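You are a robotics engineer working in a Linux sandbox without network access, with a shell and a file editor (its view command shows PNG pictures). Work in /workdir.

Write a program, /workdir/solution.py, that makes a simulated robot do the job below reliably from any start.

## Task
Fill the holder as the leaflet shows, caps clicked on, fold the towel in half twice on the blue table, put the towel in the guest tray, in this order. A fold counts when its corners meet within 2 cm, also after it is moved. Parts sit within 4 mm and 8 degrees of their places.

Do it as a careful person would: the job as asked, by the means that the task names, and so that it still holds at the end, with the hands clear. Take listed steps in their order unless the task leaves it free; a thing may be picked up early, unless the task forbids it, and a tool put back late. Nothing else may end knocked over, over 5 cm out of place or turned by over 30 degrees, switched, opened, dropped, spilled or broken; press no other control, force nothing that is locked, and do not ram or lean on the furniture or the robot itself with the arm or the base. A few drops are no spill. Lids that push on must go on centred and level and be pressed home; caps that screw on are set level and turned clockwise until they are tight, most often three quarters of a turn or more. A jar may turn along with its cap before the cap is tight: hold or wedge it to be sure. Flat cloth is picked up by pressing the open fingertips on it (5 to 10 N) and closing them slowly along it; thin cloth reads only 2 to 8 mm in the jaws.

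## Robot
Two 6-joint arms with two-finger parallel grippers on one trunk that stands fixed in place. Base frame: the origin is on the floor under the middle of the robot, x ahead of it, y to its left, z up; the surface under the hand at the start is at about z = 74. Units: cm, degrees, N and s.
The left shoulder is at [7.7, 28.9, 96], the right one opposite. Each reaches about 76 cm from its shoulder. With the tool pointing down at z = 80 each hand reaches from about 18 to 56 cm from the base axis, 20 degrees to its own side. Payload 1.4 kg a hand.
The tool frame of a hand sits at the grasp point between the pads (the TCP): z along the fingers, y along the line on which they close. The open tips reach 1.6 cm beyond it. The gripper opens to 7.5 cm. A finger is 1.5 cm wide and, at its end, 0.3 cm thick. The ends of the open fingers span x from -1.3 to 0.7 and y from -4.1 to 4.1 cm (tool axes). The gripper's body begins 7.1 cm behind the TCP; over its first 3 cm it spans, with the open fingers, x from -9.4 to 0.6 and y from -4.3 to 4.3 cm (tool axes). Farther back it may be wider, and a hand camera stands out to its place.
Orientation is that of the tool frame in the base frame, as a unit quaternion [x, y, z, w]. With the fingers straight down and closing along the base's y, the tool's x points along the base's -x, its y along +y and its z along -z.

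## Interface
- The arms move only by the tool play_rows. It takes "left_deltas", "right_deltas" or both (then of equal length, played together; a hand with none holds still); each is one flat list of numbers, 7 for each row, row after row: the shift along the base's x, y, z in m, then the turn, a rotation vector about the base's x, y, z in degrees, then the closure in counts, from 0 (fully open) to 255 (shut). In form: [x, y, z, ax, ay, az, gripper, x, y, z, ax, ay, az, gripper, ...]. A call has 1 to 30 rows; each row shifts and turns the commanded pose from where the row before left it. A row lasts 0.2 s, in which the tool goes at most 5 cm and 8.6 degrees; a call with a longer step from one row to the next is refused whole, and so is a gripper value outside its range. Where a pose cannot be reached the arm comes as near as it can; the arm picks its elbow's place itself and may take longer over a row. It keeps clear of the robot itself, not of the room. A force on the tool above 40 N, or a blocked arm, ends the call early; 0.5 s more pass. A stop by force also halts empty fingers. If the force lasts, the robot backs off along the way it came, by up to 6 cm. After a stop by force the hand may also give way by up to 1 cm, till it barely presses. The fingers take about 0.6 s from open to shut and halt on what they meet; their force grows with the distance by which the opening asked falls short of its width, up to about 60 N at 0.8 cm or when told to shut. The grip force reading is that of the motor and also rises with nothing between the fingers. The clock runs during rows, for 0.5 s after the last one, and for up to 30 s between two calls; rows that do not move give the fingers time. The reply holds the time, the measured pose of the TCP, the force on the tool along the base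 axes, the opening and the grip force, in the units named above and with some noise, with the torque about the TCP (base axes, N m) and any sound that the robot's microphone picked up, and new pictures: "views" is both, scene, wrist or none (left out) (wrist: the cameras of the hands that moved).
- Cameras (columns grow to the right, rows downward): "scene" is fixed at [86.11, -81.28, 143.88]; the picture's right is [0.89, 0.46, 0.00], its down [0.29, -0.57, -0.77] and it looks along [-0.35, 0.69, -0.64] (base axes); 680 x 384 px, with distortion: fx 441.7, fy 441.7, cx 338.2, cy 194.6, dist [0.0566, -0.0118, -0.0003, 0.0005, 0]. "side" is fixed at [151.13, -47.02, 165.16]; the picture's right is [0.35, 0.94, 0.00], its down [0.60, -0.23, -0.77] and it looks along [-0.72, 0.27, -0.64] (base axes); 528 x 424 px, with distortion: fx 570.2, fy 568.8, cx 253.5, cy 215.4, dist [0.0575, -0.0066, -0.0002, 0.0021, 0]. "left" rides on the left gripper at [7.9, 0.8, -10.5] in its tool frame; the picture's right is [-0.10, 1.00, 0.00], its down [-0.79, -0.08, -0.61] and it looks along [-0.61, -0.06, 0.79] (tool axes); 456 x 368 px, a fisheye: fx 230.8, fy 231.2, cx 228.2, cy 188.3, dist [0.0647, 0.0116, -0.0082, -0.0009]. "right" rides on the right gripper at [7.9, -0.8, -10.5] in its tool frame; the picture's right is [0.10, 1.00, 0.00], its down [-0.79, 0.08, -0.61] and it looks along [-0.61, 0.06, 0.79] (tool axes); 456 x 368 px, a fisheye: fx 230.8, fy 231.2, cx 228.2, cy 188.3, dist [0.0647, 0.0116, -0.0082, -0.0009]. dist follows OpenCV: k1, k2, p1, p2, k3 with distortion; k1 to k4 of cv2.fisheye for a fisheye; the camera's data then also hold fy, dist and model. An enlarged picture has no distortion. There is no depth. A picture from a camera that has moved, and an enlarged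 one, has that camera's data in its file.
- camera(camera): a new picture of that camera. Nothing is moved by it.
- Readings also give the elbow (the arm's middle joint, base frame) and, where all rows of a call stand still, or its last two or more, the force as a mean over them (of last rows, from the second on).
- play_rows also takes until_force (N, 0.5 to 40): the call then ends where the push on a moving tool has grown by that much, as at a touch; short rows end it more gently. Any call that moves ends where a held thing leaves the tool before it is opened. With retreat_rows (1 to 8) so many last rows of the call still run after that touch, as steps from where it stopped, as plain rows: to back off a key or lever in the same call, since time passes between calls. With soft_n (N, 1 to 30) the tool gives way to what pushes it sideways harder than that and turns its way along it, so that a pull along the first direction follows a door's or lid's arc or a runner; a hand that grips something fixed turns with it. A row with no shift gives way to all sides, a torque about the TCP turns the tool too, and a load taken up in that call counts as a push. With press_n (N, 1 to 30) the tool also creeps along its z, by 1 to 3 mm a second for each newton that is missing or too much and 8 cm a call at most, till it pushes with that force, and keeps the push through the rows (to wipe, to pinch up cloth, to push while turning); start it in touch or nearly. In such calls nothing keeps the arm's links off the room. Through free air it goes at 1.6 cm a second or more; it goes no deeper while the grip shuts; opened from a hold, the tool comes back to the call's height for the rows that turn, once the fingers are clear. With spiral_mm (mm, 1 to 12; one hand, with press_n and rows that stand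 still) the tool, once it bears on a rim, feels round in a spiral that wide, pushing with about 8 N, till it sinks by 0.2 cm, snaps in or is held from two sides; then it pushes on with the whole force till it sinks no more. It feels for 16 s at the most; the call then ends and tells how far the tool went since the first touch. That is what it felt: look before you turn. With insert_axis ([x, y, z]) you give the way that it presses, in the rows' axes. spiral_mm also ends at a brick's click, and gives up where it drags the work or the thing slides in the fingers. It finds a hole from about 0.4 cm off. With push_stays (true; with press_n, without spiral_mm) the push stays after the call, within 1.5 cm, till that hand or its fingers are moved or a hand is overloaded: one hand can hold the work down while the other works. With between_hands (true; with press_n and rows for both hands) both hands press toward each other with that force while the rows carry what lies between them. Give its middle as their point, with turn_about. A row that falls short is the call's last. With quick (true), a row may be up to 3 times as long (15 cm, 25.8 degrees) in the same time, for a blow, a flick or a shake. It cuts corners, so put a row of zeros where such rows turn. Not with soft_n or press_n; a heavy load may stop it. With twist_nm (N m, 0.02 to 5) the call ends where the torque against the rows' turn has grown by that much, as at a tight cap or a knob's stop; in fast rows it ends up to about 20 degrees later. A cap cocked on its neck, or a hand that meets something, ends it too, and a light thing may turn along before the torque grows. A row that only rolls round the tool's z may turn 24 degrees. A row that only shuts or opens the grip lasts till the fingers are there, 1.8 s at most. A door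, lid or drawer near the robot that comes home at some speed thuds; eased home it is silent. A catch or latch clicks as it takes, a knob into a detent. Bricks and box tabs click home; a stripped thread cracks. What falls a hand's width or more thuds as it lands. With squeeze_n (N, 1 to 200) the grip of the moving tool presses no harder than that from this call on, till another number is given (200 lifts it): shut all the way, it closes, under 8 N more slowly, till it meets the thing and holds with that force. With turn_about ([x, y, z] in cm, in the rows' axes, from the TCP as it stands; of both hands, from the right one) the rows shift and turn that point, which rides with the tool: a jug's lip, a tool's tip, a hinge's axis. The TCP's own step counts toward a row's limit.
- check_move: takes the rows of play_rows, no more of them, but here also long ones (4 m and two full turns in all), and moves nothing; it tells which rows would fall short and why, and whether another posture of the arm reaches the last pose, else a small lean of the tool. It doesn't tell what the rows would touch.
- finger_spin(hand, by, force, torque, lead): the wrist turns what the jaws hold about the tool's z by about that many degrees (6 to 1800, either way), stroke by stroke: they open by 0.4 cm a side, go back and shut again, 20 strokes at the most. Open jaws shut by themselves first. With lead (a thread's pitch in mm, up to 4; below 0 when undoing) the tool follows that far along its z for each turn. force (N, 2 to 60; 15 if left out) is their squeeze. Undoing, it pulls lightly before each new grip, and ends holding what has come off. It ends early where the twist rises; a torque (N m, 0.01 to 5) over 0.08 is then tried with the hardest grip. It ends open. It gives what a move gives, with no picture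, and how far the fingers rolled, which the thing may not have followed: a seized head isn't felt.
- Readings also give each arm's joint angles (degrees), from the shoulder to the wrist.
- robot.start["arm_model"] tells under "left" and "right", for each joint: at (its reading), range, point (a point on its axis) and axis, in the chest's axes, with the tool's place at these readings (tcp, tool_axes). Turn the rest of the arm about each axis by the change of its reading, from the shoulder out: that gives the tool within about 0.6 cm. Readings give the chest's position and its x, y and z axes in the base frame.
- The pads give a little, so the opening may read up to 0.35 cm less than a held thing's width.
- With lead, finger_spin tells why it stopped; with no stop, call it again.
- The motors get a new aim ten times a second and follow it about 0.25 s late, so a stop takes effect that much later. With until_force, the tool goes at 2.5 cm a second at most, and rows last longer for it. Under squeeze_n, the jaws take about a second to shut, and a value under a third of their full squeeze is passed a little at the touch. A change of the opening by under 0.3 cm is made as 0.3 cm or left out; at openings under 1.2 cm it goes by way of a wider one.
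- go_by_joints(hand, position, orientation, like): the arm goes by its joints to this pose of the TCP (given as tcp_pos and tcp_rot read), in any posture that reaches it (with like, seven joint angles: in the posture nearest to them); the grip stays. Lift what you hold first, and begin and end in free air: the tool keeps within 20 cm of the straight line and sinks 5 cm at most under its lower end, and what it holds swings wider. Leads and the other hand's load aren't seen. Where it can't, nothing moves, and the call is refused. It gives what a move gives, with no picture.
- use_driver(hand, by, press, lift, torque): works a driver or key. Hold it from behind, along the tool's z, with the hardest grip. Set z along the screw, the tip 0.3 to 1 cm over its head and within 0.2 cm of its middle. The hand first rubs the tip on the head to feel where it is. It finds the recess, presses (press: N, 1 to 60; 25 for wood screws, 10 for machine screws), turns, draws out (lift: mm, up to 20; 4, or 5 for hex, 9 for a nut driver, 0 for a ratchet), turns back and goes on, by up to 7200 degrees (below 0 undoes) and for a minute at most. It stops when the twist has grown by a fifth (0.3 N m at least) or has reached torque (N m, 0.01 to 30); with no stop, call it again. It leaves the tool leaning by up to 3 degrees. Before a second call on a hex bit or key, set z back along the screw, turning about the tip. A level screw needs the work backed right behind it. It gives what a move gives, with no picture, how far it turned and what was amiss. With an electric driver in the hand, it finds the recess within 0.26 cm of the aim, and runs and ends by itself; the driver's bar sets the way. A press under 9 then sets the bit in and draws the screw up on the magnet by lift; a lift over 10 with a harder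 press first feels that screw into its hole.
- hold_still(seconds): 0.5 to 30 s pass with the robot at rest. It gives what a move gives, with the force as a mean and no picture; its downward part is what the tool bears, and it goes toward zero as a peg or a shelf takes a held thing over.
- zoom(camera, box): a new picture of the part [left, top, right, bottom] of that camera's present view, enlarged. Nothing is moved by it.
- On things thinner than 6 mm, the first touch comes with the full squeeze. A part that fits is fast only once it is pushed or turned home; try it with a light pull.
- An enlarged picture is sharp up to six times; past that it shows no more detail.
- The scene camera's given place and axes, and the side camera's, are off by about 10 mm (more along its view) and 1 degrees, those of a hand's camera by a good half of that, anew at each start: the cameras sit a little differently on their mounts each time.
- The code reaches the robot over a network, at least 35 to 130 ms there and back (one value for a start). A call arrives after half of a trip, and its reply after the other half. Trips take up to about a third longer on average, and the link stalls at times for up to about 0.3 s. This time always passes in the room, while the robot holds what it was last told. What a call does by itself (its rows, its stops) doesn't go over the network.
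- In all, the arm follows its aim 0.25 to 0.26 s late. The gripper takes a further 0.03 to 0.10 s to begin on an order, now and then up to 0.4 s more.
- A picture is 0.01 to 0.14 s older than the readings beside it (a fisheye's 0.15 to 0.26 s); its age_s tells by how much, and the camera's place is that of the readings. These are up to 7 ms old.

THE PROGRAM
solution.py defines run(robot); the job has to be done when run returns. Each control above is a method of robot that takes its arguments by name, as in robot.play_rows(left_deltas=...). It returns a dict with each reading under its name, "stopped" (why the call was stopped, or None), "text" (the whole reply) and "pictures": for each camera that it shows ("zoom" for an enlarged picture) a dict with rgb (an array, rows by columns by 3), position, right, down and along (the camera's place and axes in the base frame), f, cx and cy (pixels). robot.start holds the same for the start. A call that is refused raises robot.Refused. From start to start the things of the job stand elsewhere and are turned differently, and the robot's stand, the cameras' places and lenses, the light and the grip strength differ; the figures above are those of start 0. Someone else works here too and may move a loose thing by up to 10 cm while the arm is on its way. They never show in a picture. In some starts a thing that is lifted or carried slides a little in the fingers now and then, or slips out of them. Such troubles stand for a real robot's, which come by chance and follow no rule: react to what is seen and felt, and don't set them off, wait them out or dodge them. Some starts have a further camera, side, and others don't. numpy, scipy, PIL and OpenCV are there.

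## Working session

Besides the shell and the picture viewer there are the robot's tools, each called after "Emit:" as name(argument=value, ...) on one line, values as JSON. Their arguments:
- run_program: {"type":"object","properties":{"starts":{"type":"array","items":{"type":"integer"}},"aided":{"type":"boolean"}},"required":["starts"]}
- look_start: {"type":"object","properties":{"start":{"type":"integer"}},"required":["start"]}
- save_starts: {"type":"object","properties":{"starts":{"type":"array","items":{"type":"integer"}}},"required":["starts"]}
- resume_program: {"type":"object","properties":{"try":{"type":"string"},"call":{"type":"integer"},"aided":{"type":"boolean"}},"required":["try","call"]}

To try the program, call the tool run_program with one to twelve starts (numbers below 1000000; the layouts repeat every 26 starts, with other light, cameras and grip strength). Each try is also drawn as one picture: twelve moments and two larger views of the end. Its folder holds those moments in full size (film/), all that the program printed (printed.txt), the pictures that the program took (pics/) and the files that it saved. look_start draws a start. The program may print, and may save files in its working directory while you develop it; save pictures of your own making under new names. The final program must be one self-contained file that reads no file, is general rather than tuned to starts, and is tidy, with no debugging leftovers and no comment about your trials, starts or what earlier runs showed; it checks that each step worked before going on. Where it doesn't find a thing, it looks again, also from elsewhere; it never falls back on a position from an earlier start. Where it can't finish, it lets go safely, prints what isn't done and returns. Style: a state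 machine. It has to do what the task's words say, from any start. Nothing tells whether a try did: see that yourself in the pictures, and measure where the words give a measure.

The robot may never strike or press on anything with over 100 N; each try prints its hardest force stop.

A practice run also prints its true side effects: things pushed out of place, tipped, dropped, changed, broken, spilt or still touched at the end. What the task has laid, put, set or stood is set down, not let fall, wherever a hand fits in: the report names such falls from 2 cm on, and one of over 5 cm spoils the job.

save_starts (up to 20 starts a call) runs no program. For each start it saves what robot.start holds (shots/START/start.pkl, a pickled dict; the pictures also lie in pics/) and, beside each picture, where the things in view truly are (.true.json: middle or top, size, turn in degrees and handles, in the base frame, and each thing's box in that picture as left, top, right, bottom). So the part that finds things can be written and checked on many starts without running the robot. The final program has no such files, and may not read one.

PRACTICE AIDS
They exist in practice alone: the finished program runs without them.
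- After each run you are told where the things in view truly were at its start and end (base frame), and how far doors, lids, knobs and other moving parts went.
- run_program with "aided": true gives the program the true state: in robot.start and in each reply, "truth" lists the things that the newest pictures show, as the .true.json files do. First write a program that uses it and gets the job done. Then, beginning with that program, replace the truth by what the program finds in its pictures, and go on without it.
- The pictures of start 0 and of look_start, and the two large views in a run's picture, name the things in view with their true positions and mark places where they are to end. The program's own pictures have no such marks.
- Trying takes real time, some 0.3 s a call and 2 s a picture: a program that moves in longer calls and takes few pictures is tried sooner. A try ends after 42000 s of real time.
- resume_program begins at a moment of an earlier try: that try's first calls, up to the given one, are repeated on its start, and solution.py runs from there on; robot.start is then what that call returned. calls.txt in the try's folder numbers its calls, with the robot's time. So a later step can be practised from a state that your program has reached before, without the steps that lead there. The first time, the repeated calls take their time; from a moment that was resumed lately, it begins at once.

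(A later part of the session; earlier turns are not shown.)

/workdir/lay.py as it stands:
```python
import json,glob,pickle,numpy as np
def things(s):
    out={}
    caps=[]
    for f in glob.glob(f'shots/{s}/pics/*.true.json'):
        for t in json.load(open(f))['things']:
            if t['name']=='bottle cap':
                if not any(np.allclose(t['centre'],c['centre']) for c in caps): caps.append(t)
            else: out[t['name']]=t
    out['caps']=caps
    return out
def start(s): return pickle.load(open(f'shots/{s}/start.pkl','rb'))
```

```bash
cd /workdir && wc -l src/*.py dev.py rp.py && cat src/a_geometry.py src/b_vision.py
```

```text
  198 src/a_geometry.py
  360 src/b_vision.py
  171 src/c_calibration.py
  388 src/d_scene.py
  261 src/e_arm.py
  261 src/f_holder.py
  122 src/h_job.py
   69 dev.py
   31 rp.py
 1861 total
"""Fill the bottle holder, click the caps on, fold the towel twice and lay it in the guest tray.

The cameras calibrate the arms on the things that stand on the table; a state machine then works
through the job and looks after every step. Units: cm, degrees, N. Poses are 4 x 4 matrices.
"""
import cv2
import numpy as np
from scipy import ndimage
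from scipy.spatial import cKDTree
from scipy.spatial.transform import Rotation

HANDS = ('left', 'right')
UP = np.array([0.0, 0.0, 1.0])
TABLE_Z = 74.0


class Trouble(Exception):
    """A step did not go as planned; the state machine decides what comes next."""


# ---------------------------------------------------------------------------------------------
# Geometry
# ---------------------------------------------------------------------------------------------

def norm(v):
    return np.linalg.norm(v, axis=-1)


def unit(v):
    return v / (norm(v)[..., None] + 1e-12)


def wrap(degrees):
    return (degrees + 180) % 360 - 180


def azimuth(v):
    return np.degrees(np.arctan2(v[..., 1], v[..., 0]))


def level(degrees):
    """The level unit vector with this azimuth."""
    a = np.radians(degrees)
    return np.stack([np.cos(a), np.sin(a), 0 * a], -1)


def at_height(point, z):
    return np.array([point[0], point[1], z], float)


def shift(v):
    v = np.asarray(v, float)
    pose = np.tile(np.eye(4), v.shape[:-1] + (1, 1))
    pose[..., :3, 3] = v
    return pose


def turn(axis, degrees):
    """Rotation about x (0), y (1) or z (2); takes arrays of angles too."""
    a = np.radians(degrees)
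    i, j = (axis + 1) % 3, (axis + 2) % 3
    pose = np.tile(np.eye(4), np.shape(a) + (1, 1))
    pose[..., i, i] = pose[..., j, j] = np.cos(a)
    pose[..., j, i] = np.sin(a)
    pose[..., i, j] = -np.sin(a)
    return pose


def twist(step):
    """Pose from a shift (first three numbers) and a rotation vector (last three)."""
    pose = shift(step[:3])
    pose[:3, :3] = Rotation.from_rotvec(step[3:], degrees=True).as_matrix()
    return pose


def difference(a, b):
    """Shift and rotation vector, along the base axes, that lead from pose a to pose b."""
    spin = Rotation.from_matrix(b[..., :3, :3] @ np.swapaxes(a[..., :3, :3], -1, -2))
    return np.concatenate([b[..., :3, 3] - a[..., :3, 3], spin.as_rotvec(degrees=True)], -1)


def stepped(pose, step):
    """The pose, shifted and turned in place along the base axes."""
    moved = twist(step) @ pose
    moved[:3, 3] = pose[:3, 3] + step[:3]
    return moved


def between(a, b, shares):
    step = difference(a, b)
    return np.array([stepped(a, step * share) for share in shares])


def raised(pose, height):
    return shift(np.multiply.outer(height, UP)) @ pose


def carry(pose, points):
    return np.asarray(points, float) @ np.swapaxes(pose[..., :3, :3], -1, -2) + (
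        pose[..., None, :3, 3] if pose.ndim > 2 else pose[:3, 3])


def place(pose):
    return pose[..., :3, 3]


def flat_pose(x, y, yaw, z=TABLE_Z):
    return shift([x, y, z]) @ turn(2, yaw)


def grid(*axes):
    return np.stack(np.meshgrid(*axes, indexing='ij'), -1).reshape(-1, len(axes)).astype(float)


inverse = np.linalg.inv
FINGERS_DOWN = np.diag([-1.0, 1.0, -1.0, 1.0])


def tool_pose(point, heading, tilt=0.0, roll=0.0):
    """Fingers down, then tilted so that they point toward the heading."""
    return shift(point) @ turn(2, heading) @ turn(1, -np.asarray(tilt)) @ turn(2, roll) @ FINGERS_DOWN


class Linkage:
    """Kinematics of one arm: yaw, three pitches, a sideways swing and a roll."""

    AXES = (2, 1, 1, 1, 0, 2)
    OFFSETS = ((0, 0, 0), (2, 0, 0), (0, 0, 26.4), (24.5, 0, 6), (0, 0, -7.4), (0, 0, 0))
    TCP = np.array([4.4, 0, 16.63])
    # Mass (kg), the link that bears it and its place on that link.
    MASSES = ((1.2, 1, (0, 0, 13.2)), (0.9, 2, (12.2, 0, 3)), (0.45, 3, (0, 0, -3.7)),
              (0.4, 4, (0, 0, -3)), (0.55, 5, (-0.5, 0, -9)))
    STIFFNESS = np.radians([80, 80, 80, 10, 10, 10])

    def __init__(self, hand):
        self.side = 1 if hand == 'left' else -1
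        self.base = np.array([6.0, 30.0 * self.side, 96.0])
        self.low = np.array([-160.5 - 12.5 * self.side, -88, -88, -178, -88, -118])
        self.high = np.array([160.5 - 12.5 * self.side, 118, 85, -2, 88, 118])

    def angles(self, reading):
        q, side = reading, self.side
        return np.array([-side * q[0], q[1], q[3] - 90, q[4] - 90, side * (q[5] - 90), side * q[6]])

    def links(self, angles):
        """Poses of the six links and of the tool."""
        pose, poses = shift(self.base), []
        for joint, (axis, offset) in enumerate(zip(self.AXES, self.OFFSETS)):
            pose = pose @ shift(offset) @ turn(axis, angles[..., joint])
            poses.append(pose)
        return np.stack(poses + [pose @ FINGERS_DOWN @ shift(self.TCP)], -3)

    def tool(self, angles):
        return self.links(angles)[..., 6, :, :]

    def joint_axes(self, links):
        return np.stack([links[..., joint, :3, axis] for joint, axis in enumerate(self.AXES)], -2)

    def torques(self, angles):
        """What gravity asks of each joint, in N m."""
        links = self.links(angles)
        axes, total = self.joint_axes(links), np.zeros(angles.shape)
        for mass, link, point in self.MASSES:
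            lever = place(links[..., link, :, :] @ shift(point))[..., None, :] - place(links)[..., :6, :]
            total += (np.cross(lever, -0.0981 * mass * UP) * axes).sum(-1) * (np.arange(6) <= link)
        return total

    def strain(self, angles, point, force):
        """How far the joints must be commanded past these angles to push on a point with this force."""
        links = self.links(angles)
        torques = (np.cross(point - place(links)[:6], force) * self.joint_axes(links)).sum(-1) / 100
        return torques / self.STIFFNESS

    def solve(self, pose):
        """Joint angles for tool poses, and how far the elbow is bent (below 0: out of reach)."""
        wrist = place(pose @ shift(-self.TCP)) - self.base
        yaw = azimuth(wrist)
        m = turn(2, -yaw) @ pose @ FINGERS_DOWN
        swing = -np.arcsin(np.clip(m[..., 1, 2], -1, 1))
        pitch = np.arctan2(m[..., 0, 2], m[..., 2, 2])
        roll = np.arctan2(m[..., 1, 0], m[..., 1, 1])
        out = norm(wrist[..., :2]) - 2 + 7.4 * np.sin(pitch)
        high = wrist[..., 2] + 7.4 * np.cos(pitch)
        upper, fore = 26.4, np.hypot(24.5, 6)
        cosine = (out ** 2 + high ** 2 - upper ** 2 - fore ** 2) / (2 * upper * fore)
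        bend = np.arccos(np.clip(cosine, -1, 1))
        shoulder = np.arctan2(out, high) - np.arctan2(fore * np.sin(bend), upper + fore * np.cos(bend))
        elbow = bend - np.pi / 2 + np.arctan2(6, 24.5)
        rest = np.degrees(np.stack([shoulder, elbow, pitch - shoulder - elbow, swing, roll], -1))
        return (wrap(np.concatenate([np.asarray(yaw)[..., None], rest], -1)),
                np.where(cosine < 1, np.degrees(bend), -99.0))

    def slack(self, angles):
        """Degrees left to the nearest joint limit or to the stretched elbow."""
        limits = np.minimum(angles - self.low, self.high - angles).min(-1)
        return np.minimum(limits, (angles[..., 2] + 72) / 2)


# ---------------------------------------------------------------------------------------------
# Pictures
# ---------------------------------------------------------------------------------------------

GREEN, ORANGE, BLUE, PINK, PURPLE, WHITE, TABLE, YELLOW, BROWN, OTHER, DARK, UNSEEN = range(12)
BOTTLES = (GREEN, ORANGE, BLUE, PINK, PURPLE)
CAP = WHITE
NAMES = ('shampoo', 'hair oil', 'body wash', 'lotion', 'talc', 'cap')

# Each colour is a segment in the plane of log(R/G) and log(B/G), counted from the table's blue.
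PALETTE = ((GREEN, (-0.20, -0.50), (-0.65, -0.68)), (GREEN, (-0.25, -0.35), (-0.55, -0.60)),
           (ORANGE, (0.66, -0.80), (0.85, -1.45)), (BLUE, (-0.33, 0.20), (-0.65, 0.33)),
           (PINK, (0.60, -0.04), (0.85, 0.05)), (PURPLE, (0.45, 0.27), (0.62, 0.46)),
           (WHITE, (0.19, -0.20), (0.27, -0.33)), (TABLE, (-0.06, 0.03), (0.04, -0.04)),
           (YELLOW, (0.39, -0.75), (0.50, -1.60)), (BROWN, (0.50, -0.52), (0.58, -0.66)),
           (OTHER, (0.30, -0.48), (0.34, -0.56)))
RING_COLOURS = ((GREEN, TABLE), (ORANGE, BROWN), (BLUE, TABLE), (PINK, PURPLE), (PURPLE, PINK, TABLE))

# Round things as (radius, height) from their foot.
BODY = ((1.45, 0.0), (1.6, 0.2), (1.6, 5.6), (1.28, 6.2))
NECK = ((0.72, 6.2), (0.72, 7.0), (0.57, 7.2))
SHAKER = ((1.45, 0.0), (1.6, 0.2), (1.6, 6.2), (1.5, 6.6))
LID = ((1.25, 0.0), (1.25, 1.55), (1.1, 1.7))
RING = ((2.2, 0.0),)
CIRCLE = level(np.arange(0.0, 360.0, 10.0))


def colour_table():
    chroma = grid(*[(np.arange(256) - 128) / 64] * 2)
    distance = np.full((len(chroma), DARK), 9.0)
    for colour, start, end in PALETTE:
        along = np.subtract(end, start)
        share = np.clip((chroma - start) @ along / (along @ along), 0, 1)
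        distance[:, colour] = np.minimum(distance[:, colour], norm(chroma - start - share[:, None] * along))
    return distance.argmin(1).astype(np.uint8).reshape(256, 256)


COLOUR_TABLE = colour_table()


class View:
    """A picture with its lens, its camera's pose and a colour label for each pixel."""

    def __init__(self, picture, blue=None):
        u, _, vt = np.linalg.svd(np.c_[picture['right'], picture['down'], picture['along']])
        self.given = shift(picture['position'])
        self.given[:3, :3] = u @ vt
        self.pose = self.given
        self.focal = np.array([picture['f'], picture.get('fy', picture['f'])], float)
        self.centre = np.array([picture['cx'], picture['cy']], float)
        self.fisheye = picture.get('model') == 'fisheye'
        self.k = np.zeros(5) if picture.get('dist') is None else np.array(picture['dist'], float)
        self.image = cv2.GaussianBlur(picture['rgb'].astype(np.float32), (0, 0), 0.7)
        self.size = np.array(self.image.shape[1::-1])
        logs, light = np.log(self.image + 4), self.image.max(-1)
        chroma = logs[..., ::2] - logs[..., 1:2]
        self.blue = self.table_blue(chroma[::3, ::3].reshape(-1, 2), light[::3, ::3].ravel(), blue)
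        index = np.clip((chroma - self.blue[:2]) * 64 + 128.5, 0, 255).astype(np.uint8)
        self.labels = COLOUR_TABLE[index[..., 0], index[..., 1]]
        dull = np.isin(self.labels, (WHITE, OTHER, BROWN))
        dark = (light < self.blue[2] * np.where(dull, 0.62, 0.22)).astype(np.uint8)
        self.labels[dark > 0] = OTHER
        self.labels[cv2.morphologyEx(dark, cv2.MORPH_OPEN, np.ones((4, 4), np.uint8)) & dark > 0] = DARK

    @staticmethod
    def table_blue(chroma, light, known):
        """Chroma and brightness of the table in this picture: the reference for all colours."""
        guess = np.array([-0.21, 0.18, 105.0]) if known is None else known
        near = (norm(chroma - guess[:2]) < (0.2 if known is None else 0.06)) & (light > 40)
        if near.mean() < (0.03 if known is None else 0.08):
            return guess
        for _ in range(5):
            middle = np.median(chroma[near], 0)
            near = (norm(chroma - middle) < 0.09) & (light > 40)
        return np.r_[middle, np.median(light[near])]

    @property
    def eye(self):
        return self.pose[:3, 3]

    def scale(self, point):
        """Pixels to the cm at that point."""
        return self.focal[0] / norm(point - self.eye)

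    def project(self, points):
        local = (np.asarray(points, float) - self.eye) @ self.pose[:3, :3]
        k, side = self.k, local[..., :2]
        if self.fisheye:
            radius = norm(side) + 1e-9
            angle = np.minimum(np.arctan2(radius, local[..., 2]), 1.5)
            xy = side * (angle * np.polyval(np.r_[k[::-1], 1], angle ** 2) / radius)[..., None]
        else:
            xy = self.distort(np.clip(side / np.maximum(local[..., 2:], 1e-3), -9, 9))
        return xy * self.focal + self.centre

    def distort(self, xy):
        k, square = self.k, np.minimum((xy ** 2).sum(-1, keepdims=True), 2)
        radial = 1 + square * (k[0] + square * (k[1] + square * k[4]))
        return xy * (radial + 2 * (xy @ k[[3, 2]])[..., None]) + square * k[[3, 2]]

    def bearing(self, pixels):
        """Unit vectors in the camera's own axes."""
        seen = (np.asarray(pixels, float) - self.centre) / self.focal
        if self.fisheye:
            radius = angle = norm(seen)[..., None] + 1e-9
            for _ in range(8):
                angle = radius / np.polyval(np.r_[self.k[::-1], 1], angle ** 2)
            return np.concatenate([seen / radius * np.sin(angle), np.cos(angle)], -1)
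        xy = seen
        for _ in range(6):
            xy = xy + seen - self.distort(xy)
        return unit(np.concatenate([xy, np.ones_like(xy[..., :1])], -1))

    def ray(self, pixels):
        return self.bearing(pixels) @ self.pose[:3, :3].T

    def on_plane(self, pixels, z):
        ray = self.ray(pixels)
        return self.eye + ray * (z - self.eye[2]) / ray[..., 2:]

    @staticmethod
    def sample(image, pixels, fill=0, blend=cv2.INTER_LINEAR):
        flat = np.asarray(pixels, np.float32).reshape(-1, 2)
        rows = np.resize(flat, (len(flat) // 512 + 1, 512, 2))
        values = cv2.remap(image, rows, None, blend, borderMode=cv2.BORDER_CONSTANT, borderValue=(fill,) * 3)
        return values.reshape(-1, *image.shape[2:])[:len(flat)].reshape(np.shape(pixels)[:-1] + image.shape[2:])

    def label(self, pixels):
        return self.sample(self.labels, pixels, UNSEEN, cv2.INTER_NEAREST)

    def label_at(self, points):
        return self.label(self.project(points))

    def hull(self, points):
        return cv2.convexHull(self.project(points).astype(np.float32))[:, 0]


def solid(profile):
    return np.concatenate([CIRCLE * radius + height * UP for radius, height in profile])


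def shape_of(kind):
    """Parts of a thing, each as profile, colours and the height under which it is ignored."""
    if kind == CAP:
        return [(LID, (WHITE,), -1)]
    if kind == PURPLE:
        return [(SHAKER, (PURPLE, WHITE), -1)]
    return [(BODY, (kind, WHITE), -1), (NECK, (WHITE,), -1)]


def middle_of(kind):
    return UP * (0.85 if kind == CAP else 3.3)


def hulls_of(view, shape, pose):
    return [view.hull(carry(pose, solid(profile))) for profile, _, _ in shape]


def inside(polygon, pixels, margin=0.0):
    """Which pixels lie in a convex polygon that has been grown by the margin."""
    sides = np.roll(polygon, -1, 0) - polygon
    outward = unit(np.c_[sides[:, 1], -sides[:, 0]])
    return ((pixels[:, None] - polygon) * outward).sum(-1).max(1) < margin


def silhouette(view, profile, pose, count):
    """Evenly spread points on a part's outline, in its own axes, and their normals in the picture."""
    points = solid(profile)
    pixels = view.project(carry(pose, points))
    start = cv2.convexHull(pixels.astype(np.float32), returnPoints=False)[:, 0]
    end = np.roll(start, -1)
    sides = pixels[end] - pixels[start]
    way = np.r_[0, np.cumsum(norm(sides) + 1e-9)]
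    steps = (np.arange(count) + 0.5) / count * way[-1]
    k = np.searchsorted(way, steps) - 1
    share = ((steps - way[k]) / (way[k + 1] - way[k]))[:, None]
    return points[start[k]] * (1 - share) + points[end[k]] * share, unit(np.c_[sides[k, 1], -sides[k, 0]])


def find_edges(view, pixels, normals, reach, colours):
    """How far along each normal the given colours end, and how clear that edge is (0 to 1)."""
    step = max(0.5, reach / 14)
    width = max(2, round(2.5 / step))
    count = int(reach / step) + width + 3
    way = np.arange(-count, count + 1) * step
    lines = pixels[:, None] + normals[:, None] * way[:, None]
    labels = view.label(lines)
    kernel = np.r_[np.ones(width), 0, -np.ones(width)] / width
    drop, plain = (ndimage.correlate1d(np.isin(labels, some).astype(float), kernel, axis=1, mode='nearest')
                   * (abs(way) <= reach) for some in (colours, colours[:1]))
    drop = np.where(drop.max(1, keepdims=True) > 0.7, drop, np.maximum(drop, plain))
    hidden = ndimage.correlate1d((labels >= DARK).astype(float), np.maximum(-kernel, 0), axis=1, mode='nearest')
    best = (drop * (1 - 0.4 * (way / reach) ** 2)).argmax(1)
    slope = norm(np.gradient(view.sample(view.image, lines), axis=1))
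    offset = way[best]
    for _ in range(3):
        weight = slope ** 2 * np.exp(-0.5 * ((way - offset[:, None]) / max(1.5, step * 1.2)) ** 2) + 1e-9
        offset = weight @ way / weight.sum(1)
    row = np.arange(len(pixels))
    return offset, np.clip((drop[row, best] - 0.4) / 0.4, 0, 1) * (hidden[row, best] < 0.6)


def trace(view, shape, pose, reach, covers):
    """A thing's visible outline: its points, their normals, the measured pixels and their weights."""
    hulls, found = hulls_of(view, shape, pose), []
    for index, (profile, colours, floor) in enumerate(shape):
        points, normals = silhouette(view, profile, pose, 24 if index else 48)
        pixels = view.project(carry(pose, points))
        keep = points[:, 2] > floor
        for hull in list(covers) + hulls[index + 1:]:
            keep &= ~inside(hull, pixels, 1.5)
        if keep.any():
            offset, weight = find_edges(view, pixels[keep], normals[keep], reach, colours)
            found.append((points[keep], normals[keep], pixels[keep] + normals[keep] * offset[:, None], weight))
    return [np.concatenate(column) for column in zip(*found)]


def fit_outline(view, shape, pose, freedom, reach, covers=()):
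    """Moves a thing within the given freedoms (steps of one sigma) till its outline fits the picture.

    Gives the pose, the share of the outline that fits, and the sum of the normals' outer products.
    """
    freedom = np.asarray(freedom, float)
    scale = view.scale(place(pose))
    amounts, nudges = np.zeros(len(freedom)), np.eye(len(freedom)) * 1e-3
    for pixels_off in (max(reach * scale, 3), max(reach * scale / 2.5, 2.5), max(0.12 * scale, 2)):
        outline = trace(view, shape, stepped(pose, amounts @ freedom), pixels_off, covers)
        if not outline or outline[3].sum() < 4:
            return pose, 0.0, np.zeros((2, 2))
        points, normals, measured, clear = outline
        misses = [((view.project(carry(stepped(pose, (amounts + nudge) @ freedom), points)) - measured)
                   * normals).sum(1) for nudge in np.vstack([0 * amounts, nudges])]
        slopes, change = (np.array(misses[1:]) - misses[0]).T / 1e-3, 0 * amounts
        for widen in (3, 2, 1, 1, 1, 1):
            miss = misses[0] + slopes @ change
            weight = clear / (1 + (miss / (widen * max(pixels_off / 3, 0.8))) ** 2) ** 2
            normal = slopes.T @ (slopes * weight[:, None]) + np.eye(len(amounts))
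            change = -np.linalg.solve(normal, amounts + slopes.T @ (weight * misses[0]))
        amounts = amounts + change
    good = clear * (abs(misses[0] + slopes @ change) < max(1.1, 0.09 * scale))
    return stepped(pose, amounts @ freedom), good.sum() / max(len(good), 24), (normals * good[:, None]).T @ normals


def spot(view, shape, pose, reach, covers=()):
    """Fits an outline by sliding it across the line of sight."""
    sight = unit(place(pose) - view.eye)
    across = unit(np.cross(sight, view.pose[:3, 1]))
    freedom = np.c_[5 * np.array([across, np.cross(sight, across)]), np.zeros((2, 3))]
    return fit_outline(view, shape, pose, freedom, reach, covers)


def best_match(view, kind, pose, reach):
    """Slides a standing thing's mask over the labels near its pose: the best pose and its score."""
    scale = view.scale(place(pose))
    hulls = hulls_of(view, shape_of(kind), pose)
    corners, zoom = np.concatenate(hulls), min(1, 5 / scale)
    rim = max(2, round(0.5 * scale * zoom))
    origin = corners.min(0) - (rim + 1) / zoom
    size = np.ceil((corners.max(0) - origin) * zoom + rim + 2).astype(int)
    if size.max() > 200 or size.min() < 5:
        return pose, -1.0
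    masks = [cv2.fillConvexPoly(np.zeros(size[::-1], np.uint8), np.round((hull - origin) * zoom * 16).astype(np.int32),
                                1, shift=4) for hull in hulls]
    whole = np.max(masks, 0)
    inner = cv2.dilate(whole, np.ones((3, 3), np.uint8)) if rim > 2 else whole
    around = cv2.dilate(whole, cv2.getStructuringElement(cv2.MORPH_ELLIPSE, (2 * rim + 1,) * 2)) > inner
    span = int(reach * scale * zoom) + 1
    window = np.stack(np.meshgrid(np.arange(-span, size[0] + span), np.arange(-span, size[1] + span)), -1)
    labels = view.label(window / zoom + origin)

    def cover(mask, values):
        table = np.array([values.get(colour, 0) for colour in range(UNSEEN + 1)], np.float32)
        return cv2.matchTemplate(table[labels], mask.astype(np.float32), cv2.TM_CCORR) / max(mask.sum(), 1)

    if kind == CAP:
        nearby = {WHITE: 1.2, YELLOW: 0.8, OTHER: 0.6, BROWN: 0.4, DARK: 0.3, UNSEEN: 0.3}
        score = cover(whole, {WHITE: 1}) - cover(around, {**dict.fromkeys(BOTTLES, 0.2), **nearby})
    else:
        body = masks[0] > masks[1] if len(masks) > 1 else whole
        score = (np.minimum(cover(body, {kind: 2.5}), cover(body, {kind: 1, WHITE: 0.8, DARK: 0.3}))
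                 - cover(around, {kind: 1.2, WHITE: 0.45, OTHER: 0.25, BROWN: 0.4}))
        if len(masks) > 1:
            score -= 0.25 * (1 - cover(masks[1], {WHITE: 1, OTHER: 0.7}))
    row, column = np.unravel_index(score.argmax(), score.shape)
    middle = place(pose) + middle_of(kind)
    moved = view.on_plane(view.project(middle) + np.array([column - span, row - span]) / zoom, middle[2])
    return shift(moved - middle_of(kind)), float(score[row, column])


def detect(view, kind):
    """All things of a kind that stand on the table: foot, quality and the spread of their normals."""
    _, _, stats, centres = cv2.connectedComponentsWithStats((view.labels == kind).astype(np.uint8))
    middle, found = middle_of(kind), []
    for area, centre in zip(stats[1:, 4], centres[1:]):
        if area < 8 or view.ray(centre)[2] > -0.12:
            continue
        point = view.on_plane(centre, TABLE_Z + middle[2])
        if norm(point[:2] - (25, 0)) > 85 or not 1.5 < area / view.scale(point) ** 2 < (14 if kind == CAP else 70):
            continue
        pose, score = best_match(view, kind, shift(point - middle), 1.2 if kind == CAP else 3)
        if score < 0.42:
            continue
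        pose, quality, spread = spot(view, shape_of(kind), pose, 0.5)
        foot = view.on_plane(view.project(place(pose) + middle), TABLE_Z + middle[2]) - middle
        if quality > 0.4 and all(norm(foot - other[0]) > 2 for other in found):
            found.append((foot, quality * score, spread))
    return sorted(found, key=lambda sighting: -sighting[1])


def match_plan(views, z, template, centre, reach, yaws, cell=0.5):
    """Searches for a flat pattern at height z. Gives x, y, yaw and the score of the best place.

    The template lists groups of points, each with the worth of the colours that may show there.
    """
    margin = int(max(norm(points).max() for points, _ in template) / cell) + 2
    count = 2 * int(reach / cell) + 1
    axis = (np.arange(count + 2 * margin) - margin - count // 2) * cell
    cells = grid(axis + centre[0], axis + centre[1], [z])
    labels = np.array([view.label_at(cells) for view in views])
    seen = np.maximum((labels < DARK).sum(0), 1)
    maps = []
    for _, values in template:
        table = np.array([values.get(colour, 0) for colour in range(UNSEEN + 1)], np.float32)
        maps.append((table[labels].sum(0) / seen).astype(np.float32).reshape(len(axis), -1))
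    best = np.array([0, 0, 0, -np.inf])
    for yaw in yaws:
        score = np.zeros((count, count), np.float32)
        for (points, _), worth in zip(template, maps):
            steps = np.round(points @ turn(2, yaw)[:2, :2].T / cell).astype(int) + margin
            score += sum(worth[i:i + count, j:j + count] for i, j in steps) / len(points)
        score = cv2.GaussianBlur(score, (3, 3), 0.6)
        i, j = np.unravel_index(score.argmax(), score.shape)
        if score[i, j] > best[3]:
            best = np.array([centre[0] + axis[i + margin], centre[1] + axis[j + margin], yaw, score[i, j]])
    return best[:3], best[3]


def fingertip(lights, guess, reach=34, fine=4):
    """The pixel of the very end of a finger: it is what stays dark in all pictures of its camera."""
    left, top = int(guess[0]) - reach, int(guess[1]) - reach
    patches = np.array([light[top:top + 3 * reach, left:left + 2 * reach] for light in lights])
    brightest, light = (cv2.resize(patch, None, fx=fine, fy=fine, interpolation=cv2.INTER_CUBIC)
                        for patch in (patches.max(0), patches.mean(0)))
    _, blobs = cv2.connectedComponents((brightest < 0.65).astype(np.uint8))
    sizes = np.bincount(blobs[-1], minlength=2)[1:]
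    finger = blobs == sizes.argmax() + 1
    row = finger.any(1).argmax()
    if not sizes.any() or row < 5 * fine or finger[row:row + 6 * fine].sum() > 45 * fine ** 2:
        return None
    column = int(np.flatnonzero(finger[row]).mean())
    corner = np.array([max(0, column - 7 * fine), row - 4 * fine])
    window = np.s_[corner[1]:row + 7 * fine, corner[0]:column + 7 * fine]
    near = cv2.dilate(finger.astype(np.uint8), np.ones((4 * fine + 1,) * 2, np.uint8))[window] > 0
    light = light[window]
    rows, columns = np.nonzero(near & (light < (np.median(light[~near]) + np.median(light[finger[window]])) / 2))
    end = rows <= rows.min() + 2 * fine
    tip = rows.min() + np.searchsorted(np.cumsum(np.bincount(rows[end] - rows.min())), fine * fine)
    return (corner + [columns[end].mean() + 0.5, tip + 0.5]) / fine - 0.5 + [left, top]
```

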